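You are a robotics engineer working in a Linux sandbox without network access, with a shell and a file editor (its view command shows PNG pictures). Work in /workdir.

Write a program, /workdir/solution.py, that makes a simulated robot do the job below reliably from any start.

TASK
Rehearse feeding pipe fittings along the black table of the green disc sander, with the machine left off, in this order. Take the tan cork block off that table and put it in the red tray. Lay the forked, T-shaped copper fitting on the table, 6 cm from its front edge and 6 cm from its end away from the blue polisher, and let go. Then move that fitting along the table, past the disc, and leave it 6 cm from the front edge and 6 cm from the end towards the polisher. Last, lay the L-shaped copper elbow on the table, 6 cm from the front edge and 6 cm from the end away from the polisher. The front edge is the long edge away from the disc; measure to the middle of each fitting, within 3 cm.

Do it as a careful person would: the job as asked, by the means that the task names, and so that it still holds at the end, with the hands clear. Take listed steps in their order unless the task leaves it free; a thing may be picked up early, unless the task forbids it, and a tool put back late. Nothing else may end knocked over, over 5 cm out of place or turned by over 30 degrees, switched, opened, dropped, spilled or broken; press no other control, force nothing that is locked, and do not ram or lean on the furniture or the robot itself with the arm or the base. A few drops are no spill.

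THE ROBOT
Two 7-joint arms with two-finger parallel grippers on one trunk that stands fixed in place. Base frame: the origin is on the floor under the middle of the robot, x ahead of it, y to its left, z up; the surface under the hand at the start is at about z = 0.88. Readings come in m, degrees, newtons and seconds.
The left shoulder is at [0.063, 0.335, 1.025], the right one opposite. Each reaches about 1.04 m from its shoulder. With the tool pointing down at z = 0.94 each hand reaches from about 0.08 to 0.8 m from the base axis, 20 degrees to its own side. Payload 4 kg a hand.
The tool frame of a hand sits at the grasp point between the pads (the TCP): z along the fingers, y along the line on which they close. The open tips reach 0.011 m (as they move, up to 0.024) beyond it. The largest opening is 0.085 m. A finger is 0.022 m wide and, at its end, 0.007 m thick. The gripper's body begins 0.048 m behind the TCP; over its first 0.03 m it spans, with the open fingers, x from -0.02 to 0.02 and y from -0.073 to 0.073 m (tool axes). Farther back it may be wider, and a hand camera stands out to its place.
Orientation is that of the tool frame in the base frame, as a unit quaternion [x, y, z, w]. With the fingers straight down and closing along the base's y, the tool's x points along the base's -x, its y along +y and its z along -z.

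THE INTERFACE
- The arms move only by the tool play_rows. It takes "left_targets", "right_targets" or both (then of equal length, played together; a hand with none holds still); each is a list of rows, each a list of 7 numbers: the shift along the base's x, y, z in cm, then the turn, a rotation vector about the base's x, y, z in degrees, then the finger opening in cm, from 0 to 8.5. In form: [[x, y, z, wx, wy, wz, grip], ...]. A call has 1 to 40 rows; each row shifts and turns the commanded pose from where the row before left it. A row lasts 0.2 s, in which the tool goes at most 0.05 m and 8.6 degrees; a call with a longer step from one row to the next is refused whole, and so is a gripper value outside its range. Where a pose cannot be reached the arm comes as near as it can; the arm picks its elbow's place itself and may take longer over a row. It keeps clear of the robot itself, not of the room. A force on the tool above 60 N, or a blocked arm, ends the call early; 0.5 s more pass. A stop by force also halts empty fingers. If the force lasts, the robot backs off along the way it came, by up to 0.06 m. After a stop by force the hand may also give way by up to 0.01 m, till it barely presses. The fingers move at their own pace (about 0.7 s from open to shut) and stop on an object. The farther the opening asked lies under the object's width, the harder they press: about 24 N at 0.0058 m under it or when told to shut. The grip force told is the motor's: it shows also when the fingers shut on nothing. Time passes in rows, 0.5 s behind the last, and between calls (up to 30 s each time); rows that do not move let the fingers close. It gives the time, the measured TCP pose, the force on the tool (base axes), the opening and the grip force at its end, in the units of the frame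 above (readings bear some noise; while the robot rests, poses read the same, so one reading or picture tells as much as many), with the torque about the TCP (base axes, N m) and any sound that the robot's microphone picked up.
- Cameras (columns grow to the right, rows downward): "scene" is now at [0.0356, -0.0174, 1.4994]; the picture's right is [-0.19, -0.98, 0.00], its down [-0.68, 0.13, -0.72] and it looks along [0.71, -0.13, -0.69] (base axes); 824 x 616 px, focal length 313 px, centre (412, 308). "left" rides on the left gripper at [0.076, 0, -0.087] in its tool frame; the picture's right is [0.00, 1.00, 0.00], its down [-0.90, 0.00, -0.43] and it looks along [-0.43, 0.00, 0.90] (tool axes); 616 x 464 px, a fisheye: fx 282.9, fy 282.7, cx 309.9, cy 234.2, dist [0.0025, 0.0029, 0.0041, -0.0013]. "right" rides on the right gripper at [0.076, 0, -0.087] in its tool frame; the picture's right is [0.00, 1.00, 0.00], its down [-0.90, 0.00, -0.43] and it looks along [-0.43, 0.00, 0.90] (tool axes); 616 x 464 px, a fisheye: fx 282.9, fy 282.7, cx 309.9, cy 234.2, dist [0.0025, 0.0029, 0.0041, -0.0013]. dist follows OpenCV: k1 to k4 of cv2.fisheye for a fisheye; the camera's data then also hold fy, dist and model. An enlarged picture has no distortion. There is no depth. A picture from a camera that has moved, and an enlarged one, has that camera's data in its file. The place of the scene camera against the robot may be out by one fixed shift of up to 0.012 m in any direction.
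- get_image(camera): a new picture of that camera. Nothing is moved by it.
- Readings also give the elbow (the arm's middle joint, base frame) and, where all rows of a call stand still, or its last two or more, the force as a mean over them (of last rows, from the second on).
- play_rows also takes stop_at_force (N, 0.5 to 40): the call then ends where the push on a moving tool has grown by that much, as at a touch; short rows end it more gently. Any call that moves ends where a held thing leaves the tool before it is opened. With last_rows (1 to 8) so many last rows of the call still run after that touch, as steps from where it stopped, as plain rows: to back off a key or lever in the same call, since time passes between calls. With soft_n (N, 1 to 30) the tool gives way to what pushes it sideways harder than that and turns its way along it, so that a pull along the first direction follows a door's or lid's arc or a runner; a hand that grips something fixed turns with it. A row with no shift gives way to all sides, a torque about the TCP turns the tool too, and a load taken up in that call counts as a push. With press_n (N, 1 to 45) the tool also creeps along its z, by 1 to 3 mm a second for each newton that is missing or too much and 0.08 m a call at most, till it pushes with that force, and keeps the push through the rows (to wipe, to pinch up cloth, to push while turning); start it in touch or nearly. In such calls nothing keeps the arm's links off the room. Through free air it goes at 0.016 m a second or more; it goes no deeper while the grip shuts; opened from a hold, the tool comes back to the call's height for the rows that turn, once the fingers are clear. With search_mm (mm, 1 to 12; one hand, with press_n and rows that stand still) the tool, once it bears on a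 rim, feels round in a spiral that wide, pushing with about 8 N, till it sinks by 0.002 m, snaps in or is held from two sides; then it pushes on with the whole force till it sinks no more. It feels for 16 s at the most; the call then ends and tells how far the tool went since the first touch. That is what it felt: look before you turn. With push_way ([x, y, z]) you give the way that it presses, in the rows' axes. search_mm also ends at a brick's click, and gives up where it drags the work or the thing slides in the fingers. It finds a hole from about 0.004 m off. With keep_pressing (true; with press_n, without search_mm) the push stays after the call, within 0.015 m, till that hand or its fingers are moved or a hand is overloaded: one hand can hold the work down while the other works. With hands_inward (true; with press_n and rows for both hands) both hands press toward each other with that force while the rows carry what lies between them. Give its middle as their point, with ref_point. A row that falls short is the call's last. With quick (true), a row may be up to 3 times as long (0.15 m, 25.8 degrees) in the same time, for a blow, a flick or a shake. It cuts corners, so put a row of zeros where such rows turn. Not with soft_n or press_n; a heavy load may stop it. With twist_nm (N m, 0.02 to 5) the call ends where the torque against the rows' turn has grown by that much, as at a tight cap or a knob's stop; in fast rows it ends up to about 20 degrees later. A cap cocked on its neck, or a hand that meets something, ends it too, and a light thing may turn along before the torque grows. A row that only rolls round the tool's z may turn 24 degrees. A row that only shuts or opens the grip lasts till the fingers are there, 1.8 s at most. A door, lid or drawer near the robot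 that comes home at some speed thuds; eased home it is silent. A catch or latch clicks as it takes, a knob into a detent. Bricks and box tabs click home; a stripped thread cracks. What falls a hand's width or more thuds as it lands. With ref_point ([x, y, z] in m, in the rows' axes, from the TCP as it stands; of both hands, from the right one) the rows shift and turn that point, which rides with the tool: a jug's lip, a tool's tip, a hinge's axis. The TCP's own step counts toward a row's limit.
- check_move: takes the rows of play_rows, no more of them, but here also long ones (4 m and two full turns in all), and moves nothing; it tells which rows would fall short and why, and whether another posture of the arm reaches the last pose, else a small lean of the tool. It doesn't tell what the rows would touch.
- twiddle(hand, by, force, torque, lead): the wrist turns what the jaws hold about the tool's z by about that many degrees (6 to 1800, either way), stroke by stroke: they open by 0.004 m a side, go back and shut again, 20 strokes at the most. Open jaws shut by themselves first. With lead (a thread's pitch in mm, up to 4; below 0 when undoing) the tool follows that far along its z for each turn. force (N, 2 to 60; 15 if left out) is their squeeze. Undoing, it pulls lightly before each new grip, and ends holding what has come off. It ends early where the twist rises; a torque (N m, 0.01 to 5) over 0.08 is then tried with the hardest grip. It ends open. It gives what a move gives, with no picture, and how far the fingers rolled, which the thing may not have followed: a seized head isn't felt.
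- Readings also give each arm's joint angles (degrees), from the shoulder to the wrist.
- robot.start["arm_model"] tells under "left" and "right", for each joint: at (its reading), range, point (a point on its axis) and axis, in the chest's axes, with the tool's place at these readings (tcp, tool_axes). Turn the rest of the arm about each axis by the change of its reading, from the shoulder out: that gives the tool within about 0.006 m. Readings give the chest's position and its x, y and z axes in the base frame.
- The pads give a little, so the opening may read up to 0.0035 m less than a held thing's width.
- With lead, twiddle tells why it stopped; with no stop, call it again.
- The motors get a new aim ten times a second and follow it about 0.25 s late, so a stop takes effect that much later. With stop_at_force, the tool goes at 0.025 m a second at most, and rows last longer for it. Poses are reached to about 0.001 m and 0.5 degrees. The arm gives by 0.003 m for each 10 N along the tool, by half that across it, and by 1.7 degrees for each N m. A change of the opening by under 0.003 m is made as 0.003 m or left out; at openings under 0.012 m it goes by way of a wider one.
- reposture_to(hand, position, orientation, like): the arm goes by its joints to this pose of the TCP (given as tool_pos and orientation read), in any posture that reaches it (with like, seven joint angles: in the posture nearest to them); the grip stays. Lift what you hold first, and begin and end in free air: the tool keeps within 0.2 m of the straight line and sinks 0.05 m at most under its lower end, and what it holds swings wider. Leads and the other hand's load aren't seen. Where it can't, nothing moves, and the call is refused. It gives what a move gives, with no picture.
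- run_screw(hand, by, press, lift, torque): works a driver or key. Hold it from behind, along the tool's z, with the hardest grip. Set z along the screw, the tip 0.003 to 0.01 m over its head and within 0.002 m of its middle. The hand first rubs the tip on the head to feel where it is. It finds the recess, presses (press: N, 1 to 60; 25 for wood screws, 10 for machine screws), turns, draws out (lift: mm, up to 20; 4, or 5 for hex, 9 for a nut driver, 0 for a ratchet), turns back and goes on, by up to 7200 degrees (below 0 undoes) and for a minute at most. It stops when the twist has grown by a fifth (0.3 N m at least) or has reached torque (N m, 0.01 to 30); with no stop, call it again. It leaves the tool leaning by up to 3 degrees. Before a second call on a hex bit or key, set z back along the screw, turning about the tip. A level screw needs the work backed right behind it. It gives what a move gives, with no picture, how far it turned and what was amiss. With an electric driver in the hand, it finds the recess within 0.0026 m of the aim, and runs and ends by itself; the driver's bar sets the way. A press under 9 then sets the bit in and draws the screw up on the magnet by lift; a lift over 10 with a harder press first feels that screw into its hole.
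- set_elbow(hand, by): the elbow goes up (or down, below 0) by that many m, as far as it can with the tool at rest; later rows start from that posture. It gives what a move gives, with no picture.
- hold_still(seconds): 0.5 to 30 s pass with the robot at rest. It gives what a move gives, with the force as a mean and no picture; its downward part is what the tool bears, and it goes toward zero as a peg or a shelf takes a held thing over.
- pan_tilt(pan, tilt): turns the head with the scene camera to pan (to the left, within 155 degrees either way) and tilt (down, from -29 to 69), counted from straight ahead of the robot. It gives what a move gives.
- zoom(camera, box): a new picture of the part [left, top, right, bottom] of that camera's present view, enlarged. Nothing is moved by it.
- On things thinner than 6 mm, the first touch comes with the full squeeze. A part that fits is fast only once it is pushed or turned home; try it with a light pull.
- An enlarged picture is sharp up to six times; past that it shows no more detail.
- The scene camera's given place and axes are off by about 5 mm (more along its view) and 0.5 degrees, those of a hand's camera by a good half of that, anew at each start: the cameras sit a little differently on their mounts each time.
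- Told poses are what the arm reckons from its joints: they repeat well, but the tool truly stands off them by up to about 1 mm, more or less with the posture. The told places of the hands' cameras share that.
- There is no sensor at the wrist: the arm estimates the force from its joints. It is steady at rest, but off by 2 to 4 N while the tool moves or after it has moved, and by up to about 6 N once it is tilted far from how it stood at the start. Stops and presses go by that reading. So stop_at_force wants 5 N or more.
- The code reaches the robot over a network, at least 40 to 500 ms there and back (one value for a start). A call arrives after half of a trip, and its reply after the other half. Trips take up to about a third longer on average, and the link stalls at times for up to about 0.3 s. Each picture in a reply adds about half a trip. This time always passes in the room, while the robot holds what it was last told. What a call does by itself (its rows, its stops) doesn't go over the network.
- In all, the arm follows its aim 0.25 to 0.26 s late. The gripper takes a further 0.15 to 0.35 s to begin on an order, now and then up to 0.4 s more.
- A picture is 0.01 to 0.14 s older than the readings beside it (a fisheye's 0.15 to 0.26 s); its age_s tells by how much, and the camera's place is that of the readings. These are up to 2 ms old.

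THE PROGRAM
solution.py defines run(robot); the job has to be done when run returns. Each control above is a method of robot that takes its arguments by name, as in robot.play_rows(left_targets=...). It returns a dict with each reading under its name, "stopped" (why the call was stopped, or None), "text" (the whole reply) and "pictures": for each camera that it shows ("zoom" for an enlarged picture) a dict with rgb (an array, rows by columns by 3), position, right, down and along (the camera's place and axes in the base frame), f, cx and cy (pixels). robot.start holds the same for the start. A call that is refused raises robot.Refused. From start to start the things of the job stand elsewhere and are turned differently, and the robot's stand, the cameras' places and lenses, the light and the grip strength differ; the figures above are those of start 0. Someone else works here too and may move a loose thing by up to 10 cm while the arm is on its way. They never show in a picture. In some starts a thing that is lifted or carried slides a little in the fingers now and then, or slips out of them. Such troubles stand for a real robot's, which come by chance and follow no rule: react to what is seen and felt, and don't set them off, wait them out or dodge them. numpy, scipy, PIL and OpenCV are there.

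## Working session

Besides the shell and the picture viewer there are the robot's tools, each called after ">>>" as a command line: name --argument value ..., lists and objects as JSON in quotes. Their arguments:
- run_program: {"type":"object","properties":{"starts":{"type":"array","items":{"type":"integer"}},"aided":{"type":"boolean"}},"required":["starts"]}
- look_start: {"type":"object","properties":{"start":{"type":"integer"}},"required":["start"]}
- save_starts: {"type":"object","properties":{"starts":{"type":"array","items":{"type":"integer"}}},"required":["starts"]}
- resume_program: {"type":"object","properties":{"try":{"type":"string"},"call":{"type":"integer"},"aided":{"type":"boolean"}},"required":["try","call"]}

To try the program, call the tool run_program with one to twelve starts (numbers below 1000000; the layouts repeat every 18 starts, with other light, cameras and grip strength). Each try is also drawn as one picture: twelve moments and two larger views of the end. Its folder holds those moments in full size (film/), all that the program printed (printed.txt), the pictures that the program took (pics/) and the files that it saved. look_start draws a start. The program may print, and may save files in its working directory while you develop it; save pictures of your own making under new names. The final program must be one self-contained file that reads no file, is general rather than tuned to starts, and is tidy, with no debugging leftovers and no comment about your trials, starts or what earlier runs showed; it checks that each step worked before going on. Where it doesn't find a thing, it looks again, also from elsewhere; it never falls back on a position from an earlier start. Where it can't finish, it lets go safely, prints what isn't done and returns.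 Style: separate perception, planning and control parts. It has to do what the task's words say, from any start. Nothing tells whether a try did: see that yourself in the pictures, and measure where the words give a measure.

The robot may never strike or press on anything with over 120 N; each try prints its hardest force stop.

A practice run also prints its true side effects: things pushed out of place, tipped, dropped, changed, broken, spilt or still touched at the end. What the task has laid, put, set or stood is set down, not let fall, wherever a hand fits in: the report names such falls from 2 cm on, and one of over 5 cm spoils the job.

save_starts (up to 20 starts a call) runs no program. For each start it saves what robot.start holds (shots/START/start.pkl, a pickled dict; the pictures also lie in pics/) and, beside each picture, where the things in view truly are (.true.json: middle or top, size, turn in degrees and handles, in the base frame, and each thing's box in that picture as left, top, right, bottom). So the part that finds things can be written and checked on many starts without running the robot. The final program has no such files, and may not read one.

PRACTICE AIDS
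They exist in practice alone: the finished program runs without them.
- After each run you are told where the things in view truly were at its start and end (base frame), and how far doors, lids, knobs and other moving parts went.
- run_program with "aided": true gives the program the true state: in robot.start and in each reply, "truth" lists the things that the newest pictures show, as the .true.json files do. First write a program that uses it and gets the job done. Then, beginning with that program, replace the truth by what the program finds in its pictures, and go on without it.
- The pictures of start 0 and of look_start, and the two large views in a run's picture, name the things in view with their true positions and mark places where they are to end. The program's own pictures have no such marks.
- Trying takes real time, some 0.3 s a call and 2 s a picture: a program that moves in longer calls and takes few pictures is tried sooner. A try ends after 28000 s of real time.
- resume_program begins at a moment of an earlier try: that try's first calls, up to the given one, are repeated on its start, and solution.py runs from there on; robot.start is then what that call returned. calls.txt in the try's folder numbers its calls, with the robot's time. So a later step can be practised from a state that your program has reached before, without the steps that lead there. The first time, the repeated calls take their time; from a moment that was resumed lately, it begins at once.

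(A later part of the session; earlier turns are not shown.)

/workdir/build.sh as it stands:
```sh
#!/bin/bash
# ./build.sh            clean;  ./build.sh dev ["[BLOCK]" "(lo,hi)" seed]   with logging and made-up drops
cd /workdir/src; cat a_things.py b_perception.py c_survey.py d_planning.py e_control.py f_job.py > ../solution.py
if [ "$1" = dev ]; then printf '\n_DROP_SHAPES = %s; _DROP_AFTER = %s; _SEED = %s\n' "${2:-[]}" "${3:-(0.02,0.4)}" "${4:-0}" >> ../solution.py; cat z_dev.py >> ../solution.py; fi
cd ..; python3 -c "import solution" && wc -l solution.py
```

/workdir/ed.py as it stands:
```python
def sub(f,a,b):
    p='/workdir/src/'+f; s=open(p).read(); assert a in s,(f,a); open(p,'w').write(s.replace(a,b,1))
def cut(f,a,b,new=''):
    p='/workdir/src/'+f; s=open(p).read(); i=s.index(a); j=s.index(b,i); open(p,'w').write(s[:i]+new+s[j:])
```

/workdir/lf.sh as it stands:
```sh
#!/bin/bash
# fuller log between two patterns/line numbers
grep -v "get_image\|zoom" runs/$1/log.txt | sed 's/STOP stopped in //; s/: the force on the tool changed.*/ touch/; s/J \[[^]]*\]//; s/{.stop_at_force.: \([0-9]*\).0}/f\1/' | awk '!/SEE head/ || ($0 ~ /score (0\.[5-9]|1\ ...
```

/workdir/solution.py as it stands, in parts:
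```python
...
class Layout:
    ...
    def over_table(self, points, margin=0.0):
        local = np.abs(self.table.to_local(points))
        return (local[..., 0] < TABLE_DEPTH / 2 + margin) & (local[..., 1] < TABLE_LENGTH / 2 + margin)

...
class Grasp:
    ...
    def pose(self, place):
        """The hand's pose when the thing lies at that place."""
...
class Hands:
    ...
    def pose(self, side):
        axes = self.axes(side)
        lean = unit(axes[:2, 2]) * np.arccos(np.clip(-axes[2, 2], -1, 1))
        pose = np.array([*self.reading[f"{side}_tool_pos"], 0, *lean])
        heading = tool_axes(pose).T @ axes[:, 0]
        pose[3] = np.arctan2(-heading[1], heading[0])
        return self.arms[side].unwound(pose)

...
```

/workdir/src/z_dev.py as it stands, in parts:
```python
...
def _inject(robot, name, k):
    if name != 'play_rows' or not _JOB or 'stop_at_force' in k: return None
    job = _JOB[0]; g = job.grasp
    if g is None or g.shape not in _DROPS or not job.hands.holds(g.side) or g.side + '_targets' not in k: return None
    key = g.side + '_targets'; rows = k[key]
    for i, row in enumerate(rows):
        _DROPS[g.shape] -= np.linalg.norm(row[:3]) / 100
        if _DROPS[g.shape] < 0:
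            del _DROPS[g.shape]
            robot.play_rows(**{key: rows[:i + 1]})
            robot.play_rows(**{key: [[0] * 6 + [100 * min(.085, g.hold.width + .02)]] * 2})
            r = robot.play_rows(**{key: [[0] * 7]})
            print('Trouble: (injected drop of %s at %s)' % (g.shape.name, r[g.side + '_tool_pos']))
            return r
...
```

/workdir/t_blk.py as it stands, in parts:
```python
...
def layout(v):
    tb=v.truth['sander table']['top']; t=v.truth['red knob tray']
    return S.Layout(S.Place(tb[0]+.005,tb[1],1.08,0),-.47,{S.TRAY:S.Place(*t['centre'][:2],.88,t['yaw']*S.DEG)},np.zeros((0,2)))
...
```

>>> run_program --starts '[113,118,119,120,121,122,123,124]' --aided true

```text
start 113: the program ran to its end; ended at 212 s after 94 calls; force stops 0; side effects: none; picture: runs/014_start113/film.png
truly, at the start (base frame, m): cork sanding block middle [0.584, 0.131, 1.094], turned -177.0 degrees; red knob tray middle [0.448, -0.296, 0.897], turned -139.0 degrees; copper tee middle [0.502, 0.196, 0.889], turned -108.0 degrees; sander table top [0.61, 0.1, 1.08], turned -90.0 degrees; copper elbow middle [0.43, 0.281, 0.889], turned -9.0 degrees; dull salvaged pull middle [0.409, 0.092, 0.9], turned -92.0 degrees; sanding disc middle [0.701, 0.1, 1.1], turned to 0.0 degrees (shut 0.0, open 360.0); disc sander start button middle [0.603, 0.182, 0.93], slid to -0.0 (shut 0.0, open 0.003)
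truly, at the end (base frame, m): cork sanding block middle [0.448, -0.295, 0.898], turned 160.0 degrees; red knob tray middle [0.448, -0.296, 0.897], turned -139.0 degrees; copper tee middle [0.602, 0.011, 1.089], turned -75.0 degrees; sander table top [0.61, 0.1, 1.08], turned -90.0 degrees; copper elbow middle [0.605, 0.184, 1.089], turned 46.0 degrees; oak offcut middle [0.428, 0.443, 0.891], turned -89.0 degrees; tan tack cloth middle [0.482, -0.697, 0.883], its own corners [[0.389, -0.786, 0.883], [0.566, -0.791, 0.883], [0.573, -0.614, 0.883], [0.396, -0.609, 0.884]], 100% lying open
truly, parts that move: sanding disc turns from 0 (shut) to 360 (open) degrees: 0 at the start, 0 to 0 on the way, 0 at the end; disc sander start button slides from 0 (shut) to 3 (open) mm: -0 at the start, -0 to -0 on the way, -0 at the end; disc sander stop button slides from 0 (shut) to 3 (open) mm: -0 at the start, -0 to -0 on the way, -0 at the end; polisher switch turns from -25 (shut) to 25 (open) degrees: -25 at the start, -25 to -25 on the way, -25 at the end; clamps drawer slides from 0 (shut) to 306 (open) mm: 0 at the start, 0 to 0 on the way, 0 at the end; polishing mop turns from 0 (shut) to 360 (open) degrees: 0 at the start, 0 to 0 on the way, 0 at the end; spanners drawer slides from 0 (shut) to 306 (open) mm: 0 at the start, 0 to 0 on the way, 0 at the end; hinge borer head slides from 0 (shut) to 60 (open) mm: -0 at the start, -0 to -0 on the way, -0 at the end

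start 118: the program ran to its end; ended at 166 s after 88 calls; force stops 0; side effects: none; picture: runs/014_start118/film.png
truly, at the start (base frame, m): cork sanding block middle [0.582, 0.052, 1.094], turned 18.0 degrees; red knob tray middle [0.378, -0.311, 0.897], turned -91.0 degrees; copper tee middle [0.454, 0.05, 0.889], turned -107.0 degrees; sander table top [0.56, 0.15, 1.08], turned -90.0 degrees; copper elbow middle [0.351, 0.276, 0.889], turned -56.0 degrees; sanding disc middle [0.651, 0.15, 1.1], turned to 0.0 degrees (shut 0.0, open 360.0); dull salvaged pull middle [0.396, 0.043, 0.9], turned -92.0 degrees; disc sander stop button middle [0.553, 0.188, 0.93], slid to -0.0 (shut 0.0, open 0.003); disc sander start button middle [0.553, 0.232, 0.93], slid to -0.0 (shut 0.0, open 0.003); polisher switch middle [0.555, -0.32, 0.933], turned to -25.0 degrees (shut -25.0, open 25.0)
truly, at the end (base frame, m): cork sanding block middle [0.383, -0.313, 0.898], turned -44.0 degrees; red knob tray middle [0.378, -0.311, 0.897], turned -91.0 degrees; copper tee middle [0.554, 0.072, 1.089], turned -58.0 degrees; sander table top [0.56, 0.15, 1.08], turned -90.0 degrees; copper elbow middle [0.547, 0.244, 1.089], turned -139.0 degrees; oak offcut middle [0.378, 0.493, 0.891], turned -89.0 degrees; tan tack cloth middle [0.432, -0.647, 0.883], its own corners [[0.339, -0.736, 0.883], [0.516, -0.741, 0.883], [0.523, -0.564, 0.883], [0.346, -0.559, 0.884]], 100% lying open
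truly, parts that move: sanding disc turns from 0 (shut) to 360 (open) degrees: 0 at the start, 0 to 0 on the way, 0 at the end; disc sander stop button slides from 0 (shut) to 3 (open) mm: -0 at the start, -0 to -0 on the way, -0 at the end; disc sander start button slides from 0 (shut) to 3 (open) mm: -0 at the start, -0 to -0 on the way, -0 at the end; polisher switch turns from -25 (shut) to 25 (open) degrees: -25 at the start, -25 to -25 on the way, -25 at the end; clamps drawer slides from 0 (shut) to 306 (open) mm: 0 at the start, 0 to 0 on the way, 0 at the end; polishing mop turns from 0 (shut) to 360 (open) degrees: 0 at the start, 0 to 0 on the way, 0 at the end; spanners drawer slides from 0 (shut) to 306 (open) mm: 0 at the start, 0 to 0 on the way, 0 at the end

start 119: the program ran to its end; ended at 182 s after 94 calls; force stops 0; side effects: none; picture: runs/014_start119/film.png
truly, at the start (base frame, m): cork sanding block middle [0.516, -0.017, 1.094], turned 158.0 degrees; red knob tray middle [0.371, -0.212, 0.897], turned 165.0 degrees; copper tee middle [0.289, 0.276, 0.889], turned 20.0 degrees; sander table top [0.51, 0.1, 1.08], turned -90.0 degrees; copper elbow middle [0.372, 0.137, 0.889], turned 35.0 degrees; sanding disc middle [0.601, 0.1, 1.1], turned to 0.0 degrees (shut 0.0, open 360.0); dull salvaged pull middle [0.309, 0.027, 0.9], turned -92.0 degrees; disc sander start button middle [0.503, 0.182, 0.93], slid to -0.0 (shut 0.0, open 0.003); disc sander stop button middle [0.503, 0.138, 0.93], slid to -0.0 (shut 0.0, open 0.003); oak offcut middle [0.328, 0.443, 0.891], turned -89.0 degrees; polisher switch middle [0.505, -0.37, 0.933], turned to -25.0 degrees (shut -25.0, open 25.0)
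truly, at the end (base frame, m): cork sanding block middle [0.374, -0.215, 0.898], turned 163.0 degrees; red knob tray middle [0.371, -0.212, 0.897], turned 165.0 degrees; copper tee middle [0.504, 0.017, 1.089], turned -15.0 degrees; sander table top [0.51, 0.1, 1.08], turned -90.0 degrees; copper elbow middle [0.507, 0.188, 1.089], turned 28.0 degrees; oak offcut middle [0.328, 0.443, 0.891], turned -89.0 degrees; tan tack cloth middle [0.382, -0.697, 0.883], its own corners [[0.289, -0.786, 0.883], [0.466, -0.791, 0.883], [0.473, -0.614, 0.883], [0.296, -0.609, 0.884]], 100% lying open; polishing mop middle [0.61, -0.535, 1.07], turned to 0.0 degrees (shut 0.0, open 360.0); hinge borer head middle [0.618, 0.67, 1.154], slid to -0.0 (shut 0.0, open 0.06); hinge borer cup bit middle [0.58, 0.67, 1.007], turned to 0.0 degrees (shut 0.0, open 360.0); polisher switch middle [0.505, -0.37, 0.933], turned to -25.0 degrees (shut -25.0, open 25.0)
truly, parts that move: sanding disc turns from 0 (shut) to 360 (open) degrees: 0 at the start, 0 to 0 on the way, 0 at the end; disc sander start button slides from 0 (shut) to 3 (open) mm: -0 at the start, -0 to -0 on the way, -0 at the end; disc sander stop button slides from 0 (shut) to 3 (open) mm: -0 at the start, -0 to -0 on the way, -0 at the end; polisher switch turns from -25 (shut) to 25 (open) degrees: -25 at the start, -25 to -25 on the way, -25 at the end; hinge borer head slides from 0 (shut) to 60 (open) mm: -0 at the start, -0 to -0 on the way, -0 at the end; hinge borer cup bit turns from 0 (shut) to 360 (open) degrees: 0 at the start, 0 to 0 on the way, 0 at the end; polishing mop turns from 0 (shut) to 360 (open) degrees: 0 at the start, 0 to 0 on the way, 0 at the end; clamps drawer slides from 0 (shut) to 306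 (open) mm: 0 at the start, 0 to 0 on the way, 0 at the end

start 120: the program ran to its end; ended at 177 s after 90 calls; force stops 0; side effects: none; picture: runs/014_start120/film.png
truly, at the start (base frame, m): cork sanding block middle [0.643, 0.066, 1.094], turned 123.0 degrees; red knob tray middle [0.47, -0.19, 0.897], turned -139.0 degrees; copper tee middle [0.408, 0.163, 0.889], turned 72.0 degrees; sander table top [0.61, 0.05, 1.08], turned -90.0 degrees; copper elbow middle [0.493, 0.146, 0.889], turned -92.0 degrees; dull salvaged pull middle [0.409, 0.021, 0.9], turned -92.0 degrees; sanding disc middle [0.701, 0.05, 1.1], turned to 0.0 degrees (shut 0.0, open 360.0); disc sander start button middle [0.603, 0.132, 0.93], slid to -0.0 (shut 0.0, open 0.003); disc sander stop button middle [0.603, 0.088, 0.93], slid to -0.0 (shut 0.0, open 0.003)
truly, at the end (base frame, m): cork sanding block middle [0.475, -0.193, 0.898], turned 133.0 degrees; red knob tray middle [0.47, -0.19, 0.897], turned -140.0 degrees; copper tee middle [0.601, -0.042, 1.089], turned 105.0 degrees; sander table top [0.61, 0.05, 1.08], turned -90.0 degrees; copper elbow middle [0.6, 0.126, 1.089], turned -79.0 degrees; oak offcut middle [0.428, 0.393, 0.891], turned -89.0 degrees
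truly, parts that move: sanding disc turns from 0 (shut) to 360 (open) degrees: 0 at the start, 0 to 0 on the way, 0 at the end; disc sander start button slides from 0 (shut) to 3 (open) mm: -0 at the start, -0 to -0 on the way, -0 at the end; disc sander stop button slides from 0 (shut) to 3 (open) mm: -0 at the start, -0 to -0 on the way, -0 at the end; polisher switch turns from -25 (shut) to 25 (open) degrees: -25 at the start, -25 to -25 on the way, -25 at the end; clamps drawer slides from 0 (shut) to 306 (open) mm: 0 at the start, 0 to 0 on the way, 0 at the end; spanners drawer slides from 0 (shut) to 306 (open) mm: 0 at the start, 0 to 0 on the way, 0 at the end

start 121: the program ran to its end; ended at 155 s after 87 calls; force stops 0; side effects: none; picture: runs/014_start121/film.png
truly, at the start (base frame, m): cork sanding block middle [0.543, 0.125, 1.094], turned -158.0 degrees; red knob tray middle [0.424, -0.075, 0.897], turned 8.0 degrees; copper tee middle [0.42, 0.148, 0.889], turned 32.0 degrees; sander table top [0.56, 0.1, 1.08], turned -90.0 degrees; copper elbow middle [0.368, 0.301, 0.889], turned 62.0 degrees; sanding disc middle [0.651, 0.1, 1.1], turned to 0.0 degrees (shut 0.0, open 360.0); dull salvaged pull middle [0.359, 0.096, 0.9], turned -92.0 degrees; disc sander start button middle [0.553, 0.182, 0.93], slid to -0.0 (shut 0.0, open 0.003); disc sander stop button middle [0.553, 0.138, 0.93], slid to -0.0 (shut 0.0, open 0.003); oak offcut middle [0.378, 0.443, 0.891], turned -89.0 degrees
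truly, at the end (base frame, m): cork sanding block middle [0.42, -0.073, 0.898], turned 156.0 degrees; red knob tray middle [0.424, -0.075, 0.897], turned 8.0 degrees; copper tee middle [0.549, 0.014, 1.089], turned 30.0 degrees; sander table top [0.56, 0.1, 1.08], turned -90.0 degrees; copper elbow middle [0.558, 0.185, 1.089], turned 40.0 degrees; oak offcut middle [0.378, 0.443, 0.891], turned -89.0 degrees; tan tack cloth middle [0.432, -0.697, 0.883], its own corners [[0.339, -0.786, 0.883], [0.516, -0.791, 0.883], [0.523, -0.614, 0.883], [0.346, -0.609, 0.884]], 100% lying open
truly, parts that move: sanding disc turns from 0 (shut) to 360 (open) degrees: 0 at the start, 0 to 0 on the way, 0 at the end; disc sander start button slides from 0 (shut) to 3 (open) mm: -0 at the start, -0 to -0 on the way, -0 at the end; disc sander stop button slides from 0 (shut) to 3 (open) mm: -0 at the start, -0 to -0 on the way, -0 at the end; polisher switch turns from -25 (shut) to 25 (open) degrees: -25 at the start, -25 to -25 on the way, -25 at the end; clamps drawer slides from 0 (shut) to 306 (open) mm: 0 at the start, 0 to 0 on the way, 0 at the end; spanners drawer slides from 0 (shut) to 306 (open) mm: 0 at the start, 0 to 0 on the way, 0 at the end

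start 122: the program ran to its end; ended at 173 s after 93 calls; force stops 0; side effects: none; picture: runs/014_start122/film.png
truly, at the start (base frame, m): cork sanding block middle [0.573, 0.047, 1.094], turned 179.0 degrees; red knob tray middle [0.406, -0.388, 0.897], turned -78.0 degrees; copper tee middle [0.436, -0.021, 0.889], turned 26.0 degrees; sander table top [0.56, 0.05, 1.08], turned -90.0 degrees; copper elbow middle [0.34, 0.244, 0.889], turned 21.0 degrees; sanding disc middle [0.651, 0.05, 1.1], turned to 0.0 degrees (shut 0.0, open 360.0); dull salvaged pull middle [0.359, -0.13, 0.9], turned -92.0 degrees; disc sander start button middle [0.553, 0.132, 0.93], slid to -0.0 (shut 0.0, open 0.003); disc sander stop button middle [0.553, 0.088, 0.93], slid to -0.0 (shut 0.0, open 0.003)
truly, at the end (base frame, m): cork sanding block middle [0.409, -0.386, 0.898], turned 104.0 degrees; red knob tray middle [0.406, -0.388, 0.897], turned -78.0 degrees; copper tee middle [0.554, -0.033, 1.089], turned 31.0 degrees; sander table top [0.56, 0.05, 1.08], turned -90.0 degrees; copper elbow middle [0.558, 0.131, 1.089], turned 26.0 degrees; oak offcut middle [0.378, 0.393, 0.891], turned -89.0 degrees; tan tack cloth middle [0.432, -0.747, 0.883], its own corners [[0.339, -0.836, 0.883], [0.516, -0.841, 0.883], [0.523, -0.664, 0.883], [0.346, -0.659, 0.884]], 100% lying open
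truly, parts that move: sanding disc turns from 0 (shut) to 360 (open) degrees: 0 at the start, 0 to 0 on the way, 0 at the end; disc sander start button slides from 0 (shut) to 3 (open) mm: -0 at the start, -0 to -0 on the way, -0 at the end; disc sander stop button slides from 0 (shut) to 3 (open) mm: -0 at the start, -0 to -0 on the way, -0 at the end; polisher switch turns from -25 (shut) to 25 (open) degrees: -25 at the start, -25 to -25 on the way, -25 at the end; polishing mop turns from 0 (shut) to 360 (open) degrees: 0 at the start, 0 to 0 on the way, 0 at the end; clamps drawer slides from 0 (shut) to 306 (open) mm: 0 at the start, 0 to 0 on the way, 0 at the end; spanners drawer slides from 0 (shut) to 306 (open) mm: 0 at the start, 0 to 0 on the way, 0 at the end

start 123: the program ran to its end; ended at 173 s after 85 calls; force stops 0; side effects: none; picture: runs/014_start123/film.png
truly, at the start (base frame, m): cork sanding block middle [0.503, -0.051, 1.094], turned -49.0 degrees; red knob tray middle [0.344, -0.417, 0.897], turned 72.0 degrees; copper tee middle [0.3, -0.029, 0.889], turned 120.0 degrees; sander table top [0.51, 0.05, 1.08], turned -90.0 degrees; copper elbow middle [0.397, 0.225, 0.889], turned 134.0 degrees; sanding disc middle [0.601, 0.05, 1.1], turned to 0.0 degrees (shut 0.0, open 360.0); dull salvaged pull middle [0.309, -0.174, 0.9], turned -92.0 degrees; disc sander start button middle [0.503, 0.132, 0.93], slid to -0.0 (shut 0.0, open 0.003); disc sander stop button middle [0.503, 0.088, 0.93], slid to -0.0 (shut 0.0, open 0.003); polisher switch middle [0.505, -0.42, 0.933], turned to -25.0 degrees (shut -25.0, open 25.0); oak offcut middle [0.328, 0.393, 0.891], turned -89.0 degrees
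truly, at the end (base frame, m): cork sanding block middle [0.344, -0.419, 0.898], turned -63.0 degrees; red knob tray middle [0.344, -0.418, 0.897], turned 72.0 degrees; copper tee middle [0.499, -0.035, 1.089], turned 119.0 degrees; sander table top [0.51, 0.05, 1.08], turned -90.0 degrees; copper elbow middle [0.496, 0.141, 1.089], turned 122.0 degrees; oak offcut middle [0.328, 0.393, 0.891], turned -89.0 degrees; tan tack cloth middle [0.382, -0.747, 0.883], its own corners [[0.289, -0.836, 0.883], [0.466, -0.841, 0.883], [0.473, -0.664, 0.883], [0.296, -0.659, 0.884]], 100% lying open; polisher switch middle [0.505, -0.42, 0.933], turned to -25.0 degrees (shut -25.0, open 25.0); hinge borer head middle [0.618, 0.62, 1.154], slid to -0.0 (shut 0.0, open 0.06); polishing mop middle [0.61, -0.585, 1.07], turned to 0.0 degrees (shut 0.0, open 360.0); hinge borer cup bit middle [0.58, 0.62, 1.007], turned to 0.0 degrees (shut 0.0, open 360.0); hinge borer switch middle [0.535, 0.775, 0.998], turned to -25.0 degrees (shut -25.0, open 25.0)
truly, parts that move: sanding disc turns from 0 (shut) to 360 (open) degrees: 0 at the start, 0 to 0 on the way, 0 at the end; disc sander start button slides from 0 (shut) to 3 (open) mm: -0 at the start, -0 to -0 on the way, -0 at the end; disc sander stop button slides from 0 (shut) to 3 (open) mm: -0 at the start, -0 to -0 on the way, -0 at the end; polisher switch turns from -25 (shut) to 25 (open) degrees: -25 at the start, -25 to -25 on the way, -25 at the end; hinge borer head slides from 0 (shut) to 60 (open) mm: -0 at the start, -0 to -0 on the way, -0 at the end; hinge borer cup bit turns from 0 (shut) to 360 (open) degrees: 0 at the start, 0 to 0 on the way, 0 at the end; hinge borer switch turns from -25 (shut) to 25 (open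) degrees: -25 at the start, -25 to -25 on the way, -25 at the end; polishing mop turns from 0 (shut) to 360 (open) degrees: 0 at the start, 0 to 0 on the way, 0 at the end

start 124: the program ran to its end; ended at 196 s after 93 calls; force stops 0; side effects: none; picture: runs/014_start124/film.png
truly, at the start (base frame, m): cork sanding block middle [0.56, 0.076, 1.094], turned -171.0 degrees; red knob tray middle [0.417, -0.394, 0.897], turned 34.0 degrees; copper tee middle [0.386, 0.024, 0.889], turned -171.0 degrees; sander table top [0.56, 0.1, 1.08], turned -90.0 degrees; copper elbow middle [0.423, -0.092, 0.889], turned -31.0 degrees; sanding disc middle [0.651, 0.1, 1.1], turned to 0.0 degrees (shut 0.0, open 360.0); dull salvaged pull middle [0.359, -0.129, 0.9], turned -92.0 degrees; disc sander stop button middle [0.553, 0.138, 0.93], slid to -0.0 (shut 0.0, open 0.003); disc sander start button middle [0.553, 0.182, 0.93], slid to -0.0 (shut 0.0, open 0.003); polisher switch middle [0.555, -0.37, 0.933], turned to -25.0 degrees (shut -25.0, open 25.0)
truly, at the end (base frame, m): cork sanding block middle [0.419, -0.392, 0.898], turned -131.0 degrees; red knob tray middle [0.418, -0.394, 0.897], turned 34.0 degrees; copper tee middle [0.551, 0.011, 1.089], turned -166.0 degrees; sander table top [0.56, 0.1, 1.08], turned -90.0 degrees; copper elbow middle [0.554, 0.179, 1.089], turned -60.0 degrees; oak offcut middle [0.378, 0.443, 0.891], turned -89.0 degrees; tan tack cloth middle [0.432, -0.697, 0.883], its own corners [[0.339, -0.786, 0.883], [0.516, -0.791, 0.883], [0.523, -0.614, 0.883], [0.346, -0.609, 0.884]], 100% lying open
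truly, parts that move: sanding disc turns from 0 (shut) to 360 (open) degrees: 0 at the start, 0 to 0 on the way, 0 at the end; disc sander stop button slides from 0 (shut) to 3 (open) mm: -0 at the start, -0 to -0 on the way, -0 at the end; disc sander start button slides from 0 (shut) to 3 (open) mm: -0 at the start, -0 to -0 on the way, -0 at the end; polisher switch turns from -25 (shut) to 25 (open) degrees: -25 at the start, -25 to -25 on the way, -25 at the end; polishing mop turns from 0 (shut) to 360 (open) degrees: 0 at the start, 0 to 0 on the way, 0 at the end; clamps drawer slides from 0 (shut) to 306 (open) mm: 0 at the start, 0 to 0 on the way, 0 at the end
```

```bash
cd /workdir; python3 - <<'E'
from ed import *
sub('z_dev.py',"""        if _DROPS[g.shape] < 0:
""","""        pos = pos + np.array(row[:3]) / 100
        over = pos[2] - 0.03 - (1.08 if job.layout.over_table(pos, -0.01) else 0.88)
        if _DROPS[g.shape] < 0 and over < _DROP_MAX:
""")
sub('z_dev.py',"key = g.side + '_targets'; rows = k[key]","key = g.side + '_targets'; rows = k[key]; pos = job.hands.pose(g.side)[:3]")
E
sed -i 's/_SEED = %s\\n/_SEED = %s; _DROP_MAX = %s\\n/; s/"${4:-0}" >>/"${4:-0}" "${5:-0.09}" >>/' build.sh; ./build.sh dev "[BLOCK,TEE,ELBOW]" "(0.0,0.2)"; grep _DROP_MAX solution.py | head -1
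```

```text
1333 solution.py
_DROP_SHAPES = [BLOCK,TEE,ELBOW]; _DROP_AFTER = (0.0,0.2); _SEED = 0; _DROP_MAX = 0.09
```

>>> run_program --starts '[125,126,127,128,129,130]' --aided true

```text
start 125: the program ran to its end; ended at 113 s after 57 calls; force stops 0; side effects: sanding cork was dropped, not set down; cork sanding block was let fall 18 cm into its place; picture: runs/015_start125/film.png
truly, at the start (base frame, m): cork sanding block middle [0.532, 0.167, 1.094], turned -7.0 degrees; red knob tray middle [0.456, -0.225, 0.897], turned 2.0 degrees; copper tee middle [0.449, 0.143, 0.889], turned -170.0 degrees; sander table top [0.56, 0.05, 1.08], turned -90.0 degrees; copper elbow middle [0.438, 0.259, 0.889], turned 143.0 degrees; sanding disc middle [0.651, 0.05, 1.1], turned to 0.0 degrees (shut 0.0, open 360.0); dull salvaged pull middle [0.359, 0.047, 0.9], turned -92.0 degrees; disc sander start button middle [0.553, 0.132, 0.93], slid to -0.0 (shut 0.0, open 0.003); disc sander stop button middle [0.553, 0.088, 0.93], slid to -0.0 (shut 0.0, open 0.003); oak offcut middle [0.378, 0.393, 0.891], turned -89.0 degrees
truly, at the end (base frame, m): cork sanding block middle [0.415, -0.234, 0.898], turned 128.0 degrees; red knob tray middle [0.455, -0.226, 0.897], turned 2.0 degrees; copper tee middle [0.449, 0.143, 0.889], turned -170.0 degrees; sander table top [0.56, 0.05, 1.08], turned -90.0 degrees; copper elbow middle [0.438, 0.259, 0.889], turned 143.0 degrees; oak offcut middle [0.378, 0.393, 0.891], turned -89.0 degrees; tan tack cloth middle [0.432, -0.747, 0.883], its own corners [[0.339, -0.836, 0.883], [0.516, -0.841, 0.883], [0.523, -0.664, 0.883], [0.346, -0.659, 0.884]], 100% lying open
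truly, parts that move: sanding disc turns from 0 (shut) to 360 (open) degrees: 0 at the start, 0 to 0 on the way, 0 at the end; disc sander start button slides from 0 (shut) to 3 (open) mm: -0 at the start, -0 to -0 on the way, -0 at the end; disc sander stop button slides from 0 (shut) to 3 (open) mm: -0 at the start, -0 to -0 on the way, -0 at the end; polisher switch turns from -25 (shut) to 25 (open) degrees: -25 at the start, -25 to -25 on the way, -25 at the end; spanners drawer slides from 0 (shut) to 306 (open) mm: 0 at the start, 0 to 0 on the way, 0 at the end; hinge borer cup bit turns from 0 (shut) to 360 (open) degrees: 0 at the start, 0 to 0 on the way, 0 at the end; clamps drawer slides from 0 (shut) to 306 (open) mm: 0 at the start, 0 to 0 on the way, 0 at the end; polishing mop turns from 0 (shut) to 360 (open) degrees: 0 at the start, 0 to 0 on the way, 0 at the end
Trouble: (injected drop of cork block at [0.5281, 0.1638, 1.1264])
Trouble: the thing slipped out of the fingers
Giving up: the cork block can't be found

start 126: the program ran to its end; ended at 261 s after 137 calls; force stops 0; side effects: sanding cork was dropped, not set down; cork sanding block was let fall 6 cm into its place; picture: runs/015_start126/film.png
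truly, at the start (base frame, m): cork sanding block middle [0.611, 0.119, 1.094], turned 132.0 degrees; red knob tray middle [0.497, -0.351, 0.897], turned -109.0 degrees; copper tee middle [0.388, 0.061, 0.889], turned -34.0 degrees; sander table top [0.61, 0.15, 1.08], turned -90.0 degrees; copper elbow middle [0.399, 0.161, 0.889], turned -157.0 degrees; dull salvaged pull middle [0.409, -0.056, 0.9], turned -92.0 degrees; sanding disc middle [0.701, 0.15, 1.1], turned to 0.0 degrees (shut 0.0, open 360.0); disc sander stop button middle [0.603, 0.188, 0.93], slid to -0.0 (shut 0.0, open 0.003); disc sander start button middle [0.603, 0.232, 0.93], slid to -0.0 (shut 0.0, open 0.003)
truly, at the end (base frame, m): cork sanding block middle [0.529, -0.33, 0.898], turned 92.0 degrees; red knob tray middle [0.497, -0.351, 0.897], turned -109.0 degrees; copper tee middle [0.602, 0.063, 1.089], turned -43.0 degrees; sander table top [0.61, 0.15, 1.08], turned -90.0 degrees; copper elbow middle [0.601, 0.237, 1.089], turned 34.0 degrees; oak offcut middle [0.428, 0.493, 0.891], turned -89.0 degrees; tan tack cloth middle [0.482, -0.647, 0.883], its own corners [[0.389, -0.736, 0.883], [0.566, -0.741, 0.883], [0.573, -0.564, 0.883], [0.396, -0.559, 0.884]], 100% lying open
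truly, parts that move: sanding disc turns from 0 (shut) to 360 (open) degrees: 0 at the start, 0 to 0 on the way, 0 at the end; disc sander stop button slides from 0 (shut) to 3 (open) mm: -0 at the start, -0 to -0 on the way, -0 at the end; disc sander start button slides from 0 (shut) to 3 (open) mm: -0 at the start, -0 to -0 on the way, -0 at the end; polisher switch turns from -25 (shut) to 25 (open) degrees: -25 at the start, -25 to -25 on the way, -25 at the end; polishing mop turns from 0 (shut) to 360 (open) degrees: 0 at the start, 0 to 0 on the way, 0 at the end; clamps drawer slides from 0 (shut) to 306 (open) mm: 0 at the start, 0 to 0 on the way, 0 at the end; spanners drawer slides from 0 (shut) to 306 (open) mm: 0 at the start, 0 to 0 on the way, 0 at the end; hinge borer cup bit turns from 0 (shut) to 360 (open) degrees: 0 at the start, 0 to 0 on the way, 0 at the end
Trouble: (injected drop of cork block at [0.4978, -0.3468, 0.9859])
Trouble: the thing slipped out of the fingers
Trouble: no grasp suits the cork block
Trouble: (injected drop of copper tee at [0.3911, 0.0696, 0.937])
Trouble: the thing slipped out of the fingers
Trouble: (injected drop of copper elbow at [0.5747, 0.2499, 1.1432])
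Trouble: the thing slipped out of the fingers

start 127: the program ran to its end; ended at 287 s after 152 calls; force stops 0; side effects: none; picture: runs/015_start127/film.png
truly, at the start (base frame, m): cork sanding block middle [0.625, 0.15, 1.094], turned 114.0 degrees; red knob tray middle [0.494, -0.308, 0.897], turned 117.0 degrees; copper tee middle [0.441, 0.154, 0.889], turned 51.0 degrees; sander table top [0.61, 0.1, 1.08], turned -90.0 degrees; copper elbow middle [0.42, 0.24, 0.889], turned 168.0 degrees; dull salvaged pull middle [0.409, 0.024, 0.9], turned -92.0 degrees; sanding disc middle [0.701, 0.1, 1.1], turned to 0.0 degrees (shut 0.0, open 360.0); disc sander start button middle [0.603, 0.182, 0.93], slid to -0.0 (shut 0.0, open 0.003); disc sander stop button middle [0.603, 0.138, 0.93], slid to -0.0 (shut 0.0, open 0.003)
truly, at the end (base frame, m): cork sanding block middle [0.493, -0.306, 0.898], turned -78.0 degrees; red knob tray middle [0.494, -0.308, 0.897], turned 117.0 degrees; copper tee middle [0.601, 0.01, 1.089], turned 110.0 degrees; sander table top [0.61, 0.1, 1.08], turned -90.0 degrees; copper elbow middle [0.604, 0.175, 1.089], turned -49.0 degrees; oak offcut middle [0.428, 0.443, 0.891], turned -89.0 degrees; tan tack cloth middle [0.482, -0.697, 0.883], its own corners [[0.389, -0.786, 0.883], [0.566, -0.791, 0.883], [0.573, -0.614, 0.883], [0.396, -0.609, 0.884]], 100% lying open
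truly, parts that move: sanding disc turns from 0 (shut) to 360 (open) degrees: 0 at the start, 0 to 0 on the way, 0 at the end; disc sander start button slides from 0 (shut) to 3 (open) mm: -0 at the start, -0 to -0 on the way, -0 at the end; disc sander stop button slides from 0 (shut) to 3 (open) mm: -0 at the start, -0 to -0 on the way, -0 at the end; spanners drawer slides from 0 (shut) to 306 (open) mm: 0 at the start, 0 to 0 on the way, 0 at the end; hinge borer cup bit turns from 0 (shut) to 360 (open) degrees: 0 at the start, 0 to 0 on the way, 0 at the end; polisher switch turns from -25 (shut) to 25 (open) degrees: -25 at the start, -25 to -25 on the way, -25 at the end; polishing mop turns from 0 (shut) to 360 (open) degrees: 0 at the start, 0 to 0 on the way, 0 at the end; clamps drawer slides from 0 (shut) to 306 (open) mm: 0 at the start, 0 to 0 on the way, 0 at the end
Trouble: (injected drop of cork block at [0.5548, 0.1659, 1.1756])
Trouble: the thing slipped out of the fingers
Trouble: (injected drop of copper tee at [0.5537, 0.1683, 1.1601])
Trouble: the thing slipped out of the fingers
Trouble: (injected drop of copper elbow at [0.4211, 0.309, 0.971])
Trouble: the thing slipped out of the fingers

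start 128: the program ran to its end; ended at 459 s after 215 calls; force stops 0; side effects: copper elbow was let fall 4 cm into its place; picture: runs/015_start128/film.png
truly, at the start (base frame, m): cork sanding block middle [0.584, 0.147, 1.094], turned -119.0 degrees; red knob tray middle [0.492, -0.154, 0.897], turned 120.0 degrees; copper tee middle [0.419, 0.187, 0.889], turned -12.0 degrees; sander table top [0.61, 0.1, 1.08], turned -90.0 degrees; copper elbow middle [0.501, 0.28, 0.889], turned 100.0 degrees; dull salvaged pull middle [0.409, 0.044, 0.9], turned -92.0 degrees; sanding disc middle [0.701, 0.1, 1.1], turned to 0.0 degrees (shut 0.0, open 360.0)
truly, at the end (base frame, m): cork sanding block middle [0.491, -0.154, 0.898], turned -105.0 degrees; red knob tray middle [0.492, -0.154, 0.897], turned 120.0 degrees; copper tee middle [0.6, 0.021, 1.089], turned 0.0 degrees; sander table top [0.61, 0.1, 1.08], turned -90.0 degrees; copper elbow middle [0.545, 0.198, 1.089], turned 57.0 degrees; oak offcut middle [0.428, 0.443, 0.891], turned -89.0 degrees; tan tack cloth middle [0.482, -0.697, 0.883], its own corners [[0.389, -0.786, 0.883], [0.566, -0.791, 0.883], [0.573, -0.614, 0.883], [0.396, -0.609, 0.884]], 100% lying open
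truly, parts that move: sanding disc turns from 0 (shut) to 360 (open) degrees: 0 at the start, 0 to 0 on the way, 0 at the end; disc sander stop button slides from 0 (shut) to 3 (open) mm: -0 at the start, -0 to -0 on the way, -0 at the end; disc sander start button slides from 0 (shut) to 3 (open) mm: -0 at the start, -0 to -0 on the way, -0 at the end; polisher switch turns from -25 (shut) to 25 (open) degrees: -25 at the start, -25 to -25 on the way, -25 at the end; polishing mop turns from 0 (shut) to 360 (open) degrees: 0 at the start, 0 to 0 on the way, 0 at the end; clamps drawer slides from 0 (shut) to 306 (open) mm: 0 at the start, 0 to 0 on the way, 0 at the end; spanners drawer slides from 0 (shut) to 306 (open) mm: 0 at the start, 0 to 0 on the way, 0 at the end; hinge borer cup bit turns from 0 (shut) to 360 (open) degrees: 0 at the start, 0 to 0 on the way, 0 at the end
Trouble: (injected drop of cork block at [0.5679, 0.117, 1.1731])
Trouble: the thing slipped out of the fingers
Trouble: (injected drop of copper tee at [0.5627, 0.182, 1.1383])
Trouble: the thing slipped out of the fingers
Trouble: (injected drop of copper elbow at [0.5613, 0.1989, 1.1468])
Trouble: the thing slipped out of the fingers
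Trouble: the copper elbow isn't seen where it was
Trouble: the copper elbow isn't seen where it was
Trouble: the copper elbow isn't seen where it was
Trouble: the copper elbow isn't seen where it was
Trouble: the copper elbow isn't seen where it was
Trouble: the copper elbow isn't seen where it was
Trouble: the copper elbow isn't seen where it was
Trouble: the copper elbow isn't seen where it was
Trouble: the copper elbow isn't seen where it was
Trouble: the copper elbow isn't seen where it was
Trouble: the copper elbow isn't seen where it was
Giving up: too many tries went wrong

start 129: the program ran to its end; ended at 293 s after 168 calls; force stops 0; side effects: sanding cork was dropped, not set down; elbow7 was dropped, not set down; picture: runs/015_start129/film.png
truly, at the start (base frame, m): cork sanding block middle [0.614, -0.003, 1.094], turned 8.0 degrees; red knob tray middle [0.468, -0.296, 0.897], turned -90.0 degrees; copper tee middle [0.488, 0.048, 0.889], turned -22.0 degrees; sander table top [0.61, 0.05, 1.08], turned -90.0 degrees; copper elbow middle [0.513, 0.26, 0.889], turned -133.0 degrees; dull salvaged pull middle [0.409, -0.017, 0.9], turned -92.0 degrees; sanding disc middle [0.701, 0.05, 1.1], turned to 0.0 degrees (shut 0.0, open 360.0); disc sander start button middle [0.603, 0.132, 0.93], slid to -0.0 (shut 0.0, open 0.003); disc sander stop button middle [0.603, 0.088, 0.93], slid to -0.0 (shut 0.0, open 0.003); oak offcut middle [0.428, 0.393, 0.891], turned -89.0 degrees
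truly, at the end (base frame, m): cork sanding block middle [0.469, -0.303, 0.898], turned -91.0 degrees; red knob tray middle [0.468, -0.303, 0.897], turned -92.0 degrees; copper tee middle [0.603, -0.029, 1.089], turned 15.0 degrees; sander table top [0.61, 0.05, 1.08], turned -90.0 degrees; copper elbow middle [0.605, 0.144, 1.089], turned 122.0 degrees; oak offcut middle [0.428, 0.393, 0.891], turned -89.0 degrees
truly, parts that move: sanding disc turns from 0 (shut) to 360 (open) degrees: 0 at the start, 0 to 0 on the way, 0 at the end; disc sander start button slides from 0 (shut) to 3 (open) mm: -0 at the start, -0 to -0 on the way, -0 at the end; disc sander stop button slides from 0 (shut) to 3 (open) mm: -0 at the start, -0 to -0 on the way, -0 at the end; polisher switch turns from -25 (shut) to 25 (open) degrees: -25 at the start, -25 to -25 on the way, -25 at the end; clamps drawer slides from 0 (shut) to 306 (open) mm: 0 at the start, 0 to 0 on the way, 0 at the end; polishing mop turns from 0 (shut) to 360 (open) degrees: 0 at the start, 0 to 0 on the way, 0 at the end; spanners drawer slides from 0 (shut) to 306 (open) mm: 0 at the start, 0 to 0 on the way, 0 at the end; hinge borer cup bit turns from 0 (shut) to 360 (open) degrees: 0 at the start, 0 to 0 on the way, 0 at the end
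Trouble: the thing slipped out of the fingers
Trouble: (injected drop of cork block at [0.4445, -0.1246, 0.9101])
Trouble: the right hand fell short of its aim
Trouble: (injected drop of copper tee at [0.5666, 0.1216, 1.1682])
Trouble: the thing slipped out of the fingers
Trouble: (injected drop of copper elbow at [0.5528, 0.1534, 1.1549])
Trouble: the thing slipped out of the fingers

start 130: the program ran to its end; ended at 346 s after 152 calls; force stops 0; side effects: elbow7 was dropped, not set down; picture: runs/015_start130/film.png
truly, at the start (base frame, m): cork sanding block middle [0.535, 0.085, 1.094], turned 41.0 degrees; red knob tray middle [0.381, -0.392, 0.897], turned -112.0 degrees; copper tee middle [0.384, 0.077, 0.889], turned -72.0 degrees; sander table top [0.51, 0.1, 1.08], turned -90.0 degrees; copper elbow middle [0.283, 0.226, 0.889], turned -90.0 degrees; sanding disc middle [0.601, 0.1, 1.1], turned to 0.0 degrees (shut 0.0, open 360.0); disc sander stop button middle [0.503, 0.138, 0.93], slid to -0.0 (shut 0.0, open 0.003); disc sander start button middle [0.503, 0.182, 0.93], slid to -0.0 (shut 0.0, open 0.003); dull salvaged pull middle [0.309, -0.044, 0.9], turned -92.0 degrees; polisher switch middle [0.505, -0.37, 0.933], turned to -25.0 degrees (shut -25.0, open 25.0)
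truly, at the end (base frame, m): cork sanding block middle [0.378, -0.392, 0.898], turned 67.0 degrees; red knob tray middle [0.381, -0.392, 0.897], turned -112.0 degrees; copper tee middle [0.502, 0.016, 1.089], turned -76.0 degrees; sander table top [0.51, 0.1, 1.08], turned -90.0 degrees; copper elbow middle [0.061, 0.182, 0.055], turned -75.0 degrees; oak offcut middle [0.328, 0.443, 0.891], turned -89.0 degrees; tan tack cloth middle [0.382, -0.697, 0.883], its own corners [[0.289, -0.786, 0.883], [0.466, -0.791, 0.883], [0.473, -0.614, 0.883], [0.296, -0.609, 0.884]], 100% lying open; polishing mop middle [0.61, -0.535, 1.07], turned to 0.0 degrees (shut 0.0, open 360.0); hinge borer head middle [0.618, 0.67, 1.154], slid to -0.0 (shut 0.0, open 0.06); hinge borer cup bit middle [0.58, 0.67, 1.007], turned to 0.0 degrees (shut 0.0, open 360.0); polisher switch middle [0.505, -0.37, 0.933], turned to -25.0 degrees (shut -25.0, open 25.0)
truly, parts that move: sanding disc turns from 0 (shut) to 360 (open) degrees: 0 at the start, 0 to 0 on the way, 0 at the end; disc sander stop button slides from 0 (shut) to 3 (open) mm: -0 at the start, -0 to -0 on the way, -0 at the end; disc sander start button slides from 0 (shut) to 3 (open) mm: -0 at the start, -0 to -0 on the way, -0 at the end; polisher switch turns from -25 (shut) to 25 (open) degrees: -25 at the start, -25 to -25 on the way, -25 at the end; hinge borer head slides from 0 (shut) to 60 (open) mm: -0 at the start, -0 to -0 on the way, -0 at the end; hinge borer cup bit turns from 0 (shut) to 360 (open) degrees: 0 at the start, 0 to 0 on the way, 0 at the end; polishing mop turns from 0 (shut) to 360 (open) degrees: 0 at the start, 0 to 0 on the way, 0 at the end; clamps drawer slides from 0 (shut) to 306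 (open) mm: 0 at the start, 0 to 0 on the way, 0 at the end
Trouble: (injected drop of cork block at [0.5163, 0.071, 1.1129])
Trouble: the right hand fell short of its aim
Trouble: (injected drop of copper tee at [0.3744, 0.0748, 0.9264])
Trouble: the thing slipped out of the fingers
Trouble: (injected drop of copper elbow at [0.3244, 0.2359, 0.9814])
Trouble: the thing slipped out of the fingers
Giving up: the copper elbow can't be found
```

```bash
cd /workdir; ./lf.sh 015_start129 '10,52p' 150 | grep -v "SEE head copper"; echo; ./lf.sh 015_start125 '14,75p' 150 | grep -v "copper\|z1.080.*score 0.[0-4]"; ./lf.sh 015_start129 '52,300p' 150 | grep -A8 "injected drop of copper elbow" | grep elbow
```

```text
    PLAN right cork block hold 0.000 0.000 w 0.058 pitch 20 goal 0.473 -0.289 407
  #12 t33 r n1  pos [0.2119, -0.5478, 1.1949] w 0.0800 F [0.5, 1.6, 0.3]  
  #14 t38 r n19  pos [0.5717, -0.001, 1.1937] w 0.0804 F [-0.6, 1.9, 0.1]  
    SEE hand cork block z1.080 (0.613 -0.003 7) score 0.92 err -1 0 yaw -0 (true [0.614, -0.003, 1.094] tilt 0)
  #16 t41 r n7  pos [0.5976, -0.0059, 1.1461] w 0.0804 F [-0.6, 2.4, 0.4]  
    SEE hand cork block z1.080 (0.613 -0.004 7) score 0.95 err -1 -1 yaw -0 (true [0.614, -0.003, 1.094] tilt 0)
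  #18 t43 r n3  pos [0.598, -0.0056, 1.1427] w 0.0804 F [-0.8, 3.3, 0.8]  
  #19 t45 r n8 f7 pos [0.6117, -0.004, 1.1081] w 0.0804 F [-1.1, 1.9, 0.4]  
  #20 t47 r n1  pos [0.6118, -0.0043, 1.1088] w 0.0580 F [0.1, 2.5, 1.1]  
  #21 t48 r n4  pos [0.6052, -0.004, 1.1304] w 0.0580 F [0.3, 1.3, -0.3]  
  #23 t51 r n5  pos [0.5552, -0.0042, 1.1759] w 0.0580 F [0.6, 2.4, 0.0]  
  #24 t53 r n13  pos [0.5073, -0.1685, 1.1543] w 0.0044 F [-1.3, 3.1, 0.4]  row 8 (right hand): the held thing left the tool; the commanded pose is no
Trouble: the thing slipped out of the fingers
  #25 t55 r n1  pos [0.5073, -0.1684, 1.1544] w 0.0800 F [-1.5, 3.3, 0.4]  
  #27 t59 r n16  pos [0.211, -0.5482, 1.1951] w 0.0800 F [0.5, 2.0, -0.2]  
    SEE head red tray z0.880 (0.472 -0.297 88) score 0.90 err 4 6 yaw 0 (true [0.468, -0.303, 0.897] tilt 0)
    SEE head cork block z0.880 (0.450 -0.100 84) score 0.89 err 3 7 yaw 0 (true [0.447, -0.107, 0.894] tilt 0)
Now: put the cork block in the red tray
    PLAN right cork block hold -0.020 0.000 w 0.058 pitch 0 goal 0.472 -0.297 88
  #31 t68 r n16  pos [0.4488, -0.1188, 0.9952] w 0.0800 F [0.6, 0.2, 0.7]  
    SEE hand cork block z0.880 (0.447 -0.104 84) score 0.96 err 0 3 yaw -0 (true [0.447, -0.107, 0.894] tilt 0)
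  #33 t71 r n7  pos [0.4452, -0.124, 0.9474] w 0.0800 F [0.6, 2.4, 1.2]  
    SEE hand cork block z0.880 (0.447 -0.104 84) score 0.96 err -0 3 yaw -0 (true [0.447, -0.107, 0.894] tilt 0)
  #35 t74 r n3  pos [0.4445, -0.1245, 0.9413] w 0.0800 F [0.1, 2.1, 1.2]  
  #36 t76 r n7 f7 pos [0.4448, -0.1245, 0.9062] w 0.0800 F [0.6, 1.5, 0.0]  
  #37 t77 r n1  pos [0.4444, -0.1246, 0.9066] w 0.0580 F [0.0, 2.4, 2.4]  
Trouble: (injected drop of cork block at [0.4445, -0.1246, 0.9101])
  #38 t81 r n4  pos [0.4445, -0.1246, 0.9101] w 0.0580 F [-0.3, 1.3, 0.6]  
Trouble: the right hand fell short of its aim
  #39 t83 r n4  pos [0.4444, -0.1242, 0.9325] w 0.0580 F [0.5, 2.2, -1.3]  
  #41 t84 r n3  pos [0.4447, -0.1242, 0.9287] w 0.0580 F [1.3, 1.8, -0.1]  
  #42 t86 r n3 f7 pos [0.4442, -0.1248, 0.9156] w 0.0580 F [0.7, 1.6, 0.3]  
  #43 t87 r n13 f7 pos [0.4456, -0.1245, 0.91] w 0.0580 F [0.9, 1.5, 0.6]  row 7 (right hand) touch
  #44 t89 r n1  pos [0.4448, -0.1246, 0.9101] w 0.0800 F [0.1, 0.1, 0.5]  
  #45 t90 r n6  pos [0.4449, -0.1246, 0.9504] w 0.0800 F [-0.4, 2.0, -0.1]  
  #47 t95 r n16  pos [0.2119, -0.548, 1.1945] w 0.0800 F [1.7, 2.3, 0.1]  
    SEE head red tray z0.880 (0.473 -0.298 89) score 0.90 err 5 5 yaw 1 (true [0.468, -0.303, 0.897] tilt 0)
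    SEE head cork block z0.880 (0.450 -0.100 83) score 0.88 err 3 6 yaw 0 (true [0.447, -0.106, 0.894] tilt 0)
Now: put the cork block in the red tray

  #16 t40 l n7  pos [0.5283, 0.1658, 1.1476] w 0.0803 F [-2.1, -1.7, 2.4]  
    SEE hand cork block z1.080 (0.536 0.164 172) score 0.83 err 4 -3 yaw -1 (true [0.532, 0.167, 1.094] tilt 0)
  #18 t42 l n3  pos [0.5285, 0.1648, 1.1427] w 0.0803 F [-0.3, -1.4, 1.1]  
  #19 t44 l n8 f7 pos [0.534, 0.1641, 1.1086] w 0.0803 F [-1.3, -0.3, 2.1]  
  #20 t46 l n1  pos [0.5337, 0.1637, 1.1087] w 0.0580 F [-1.8, -1.2, 3.4]  
Trouble: (injected drop of cork block at [0.5281, 0.1638, 1.1264])
  #21 t51 l n4  pos [0.5281, 0.1638, 1.1264] w 0.0580 F [-0.3, 0.9, -0.3]  
  #23 t53 l n4  pos [0.5286, 0.164, 1.1716] w 0.0580 F [-2.2, -0.7, -1.1]  
  #24 t56 l n17  pos [0.4246, -0.0574, 1.1532] w 0.0117 F [-1.4, 1.1, -0.2]  row 10 (left hand): the held thing left the tool; the commanded pose is n
Trouble: the thing slipped out of the fingers
  #25 t57 l n1  pos [0.4241, -0.0577, 1.1531] w 0.0803 F [-1.1, -0.4, 1.0]  
  #27 t62 l n19  pos [0.2115, 0.5481, 1.1943] w 0.0803 F [-1.8, -1.8, -1.4]  
    SEE head red tray z0.880 (0.455 -0.232 1) score 0.95 err -0 -6 yaw -1 (true [0.455, -0.226, 0.897] tilt 0)
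Now: put the cork block in the red tray
  #30 t68 l n1  pos [0.2118, 0.5474, 1.1942] w 0.0853 F [-1.8, -1.2, -1.7]  
  #32 t73 l n16  pos [0.4516, 0.0435, 1.2098] w 0.0853 F [-2.9, 0.5, 0.6]  
    SEE hand cork block z0.880 (0.436 0.216 11) score 0.35 err 21 450 yaw 63 (true [0.415, -0.234, 0.898] tilt 180)
  #35 t77 l n8  pos [0.3759, 0.0455, 1.0196] w 0.0853 F [-0.4, -0.9, 0.5]  
  #36 t78 l n4  pos [0.3272, 0.0468, 1.0204] w 0.0853 F [-0.3, -0.6, 0.3]  
    SEE hand cork block z0.880 (0.396 -0.175 1) score 0.41 err -19 59 yaw 53 (true [0.415, -0.234, 0.898] tilt 180)
  #39 t82 l n4  pos [0.3778, 0.0452, 1.0207] w 0.0853 F [-3.3, 0.7, -0.2]  
  #40 t84 l n9  pos [0.3316, 0.2966, 1.0198] w 0.0853 F [-1.2, 0.2, -0.6]  
    SEE hand cork block z0.880 (0.464 0.125 117) score 0.20 err 49 359 yaw -11 (true [0.415, -0.234, 0.898] tilt 180)
  #43 t90 l n15  pos [0.2115, 0.5472, 1.1955] w 0.0853 F [0.2, -2.6, -0.9]  
  #46 t98 r n14  pos [0.3209, -0.2035, 1.0648] w 0.0853 F [0.3, -0.3, -1.1]  
  #47 t99 r n4  pos [0.3209, -0.2036, 1.0203] w 0.0853 F [1.6, 0.2, 1.9]  
    SEE hand cork block z0.880 (0.519 -0.174 2) score 0.36 err 104 60 yaw 54 (true [0.415, -0.234, 0.898] tilt 180)
  #50 t103 r n4  pos [0.3211, -0.2033, 1.0657] w 0.0853 F [-0.3, 0.8, -0.8]  
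  #51 t106 r n9  pos [0.3155, -0.4537, 1.0637] w 0.0853 F [0.5, 2.4, 1.4]  
  #52 t107 r n4  pos [0.3157, -0.4521, 1.02] w 0.0853 F [1.3, 0.1, 1.5]  
    SEE hand cork block z0.880 (0.396 -0.170 1) score 0.35 err -19 64 yaw 53 (true [0.415, -0.234, 0.898] tilt 180)
Giving up: the cork block can't be found
  #55 t113 r n14  pos [0.2124, -0.549, 1.1965] w 0.0853 F [1.0, 0.6, -1.3]  
Not done: put the cork block in the red tray
Not done: lay the tee on the table at the end away from the polisher
Not done: move the tee along the table to the end towards the polisher
Not done: lay the elbow on the table at the end away from the polisher
Trouble: (injected drop of copper elbow at [0.5528, 0.1534, 1.1549])
    SEE head copper elbow z0.880 (0.580 0.368 172) score 0.86 err -0 -4 yaw -0 (true [0.58, 0.372, 0.889] tilt 0)
```

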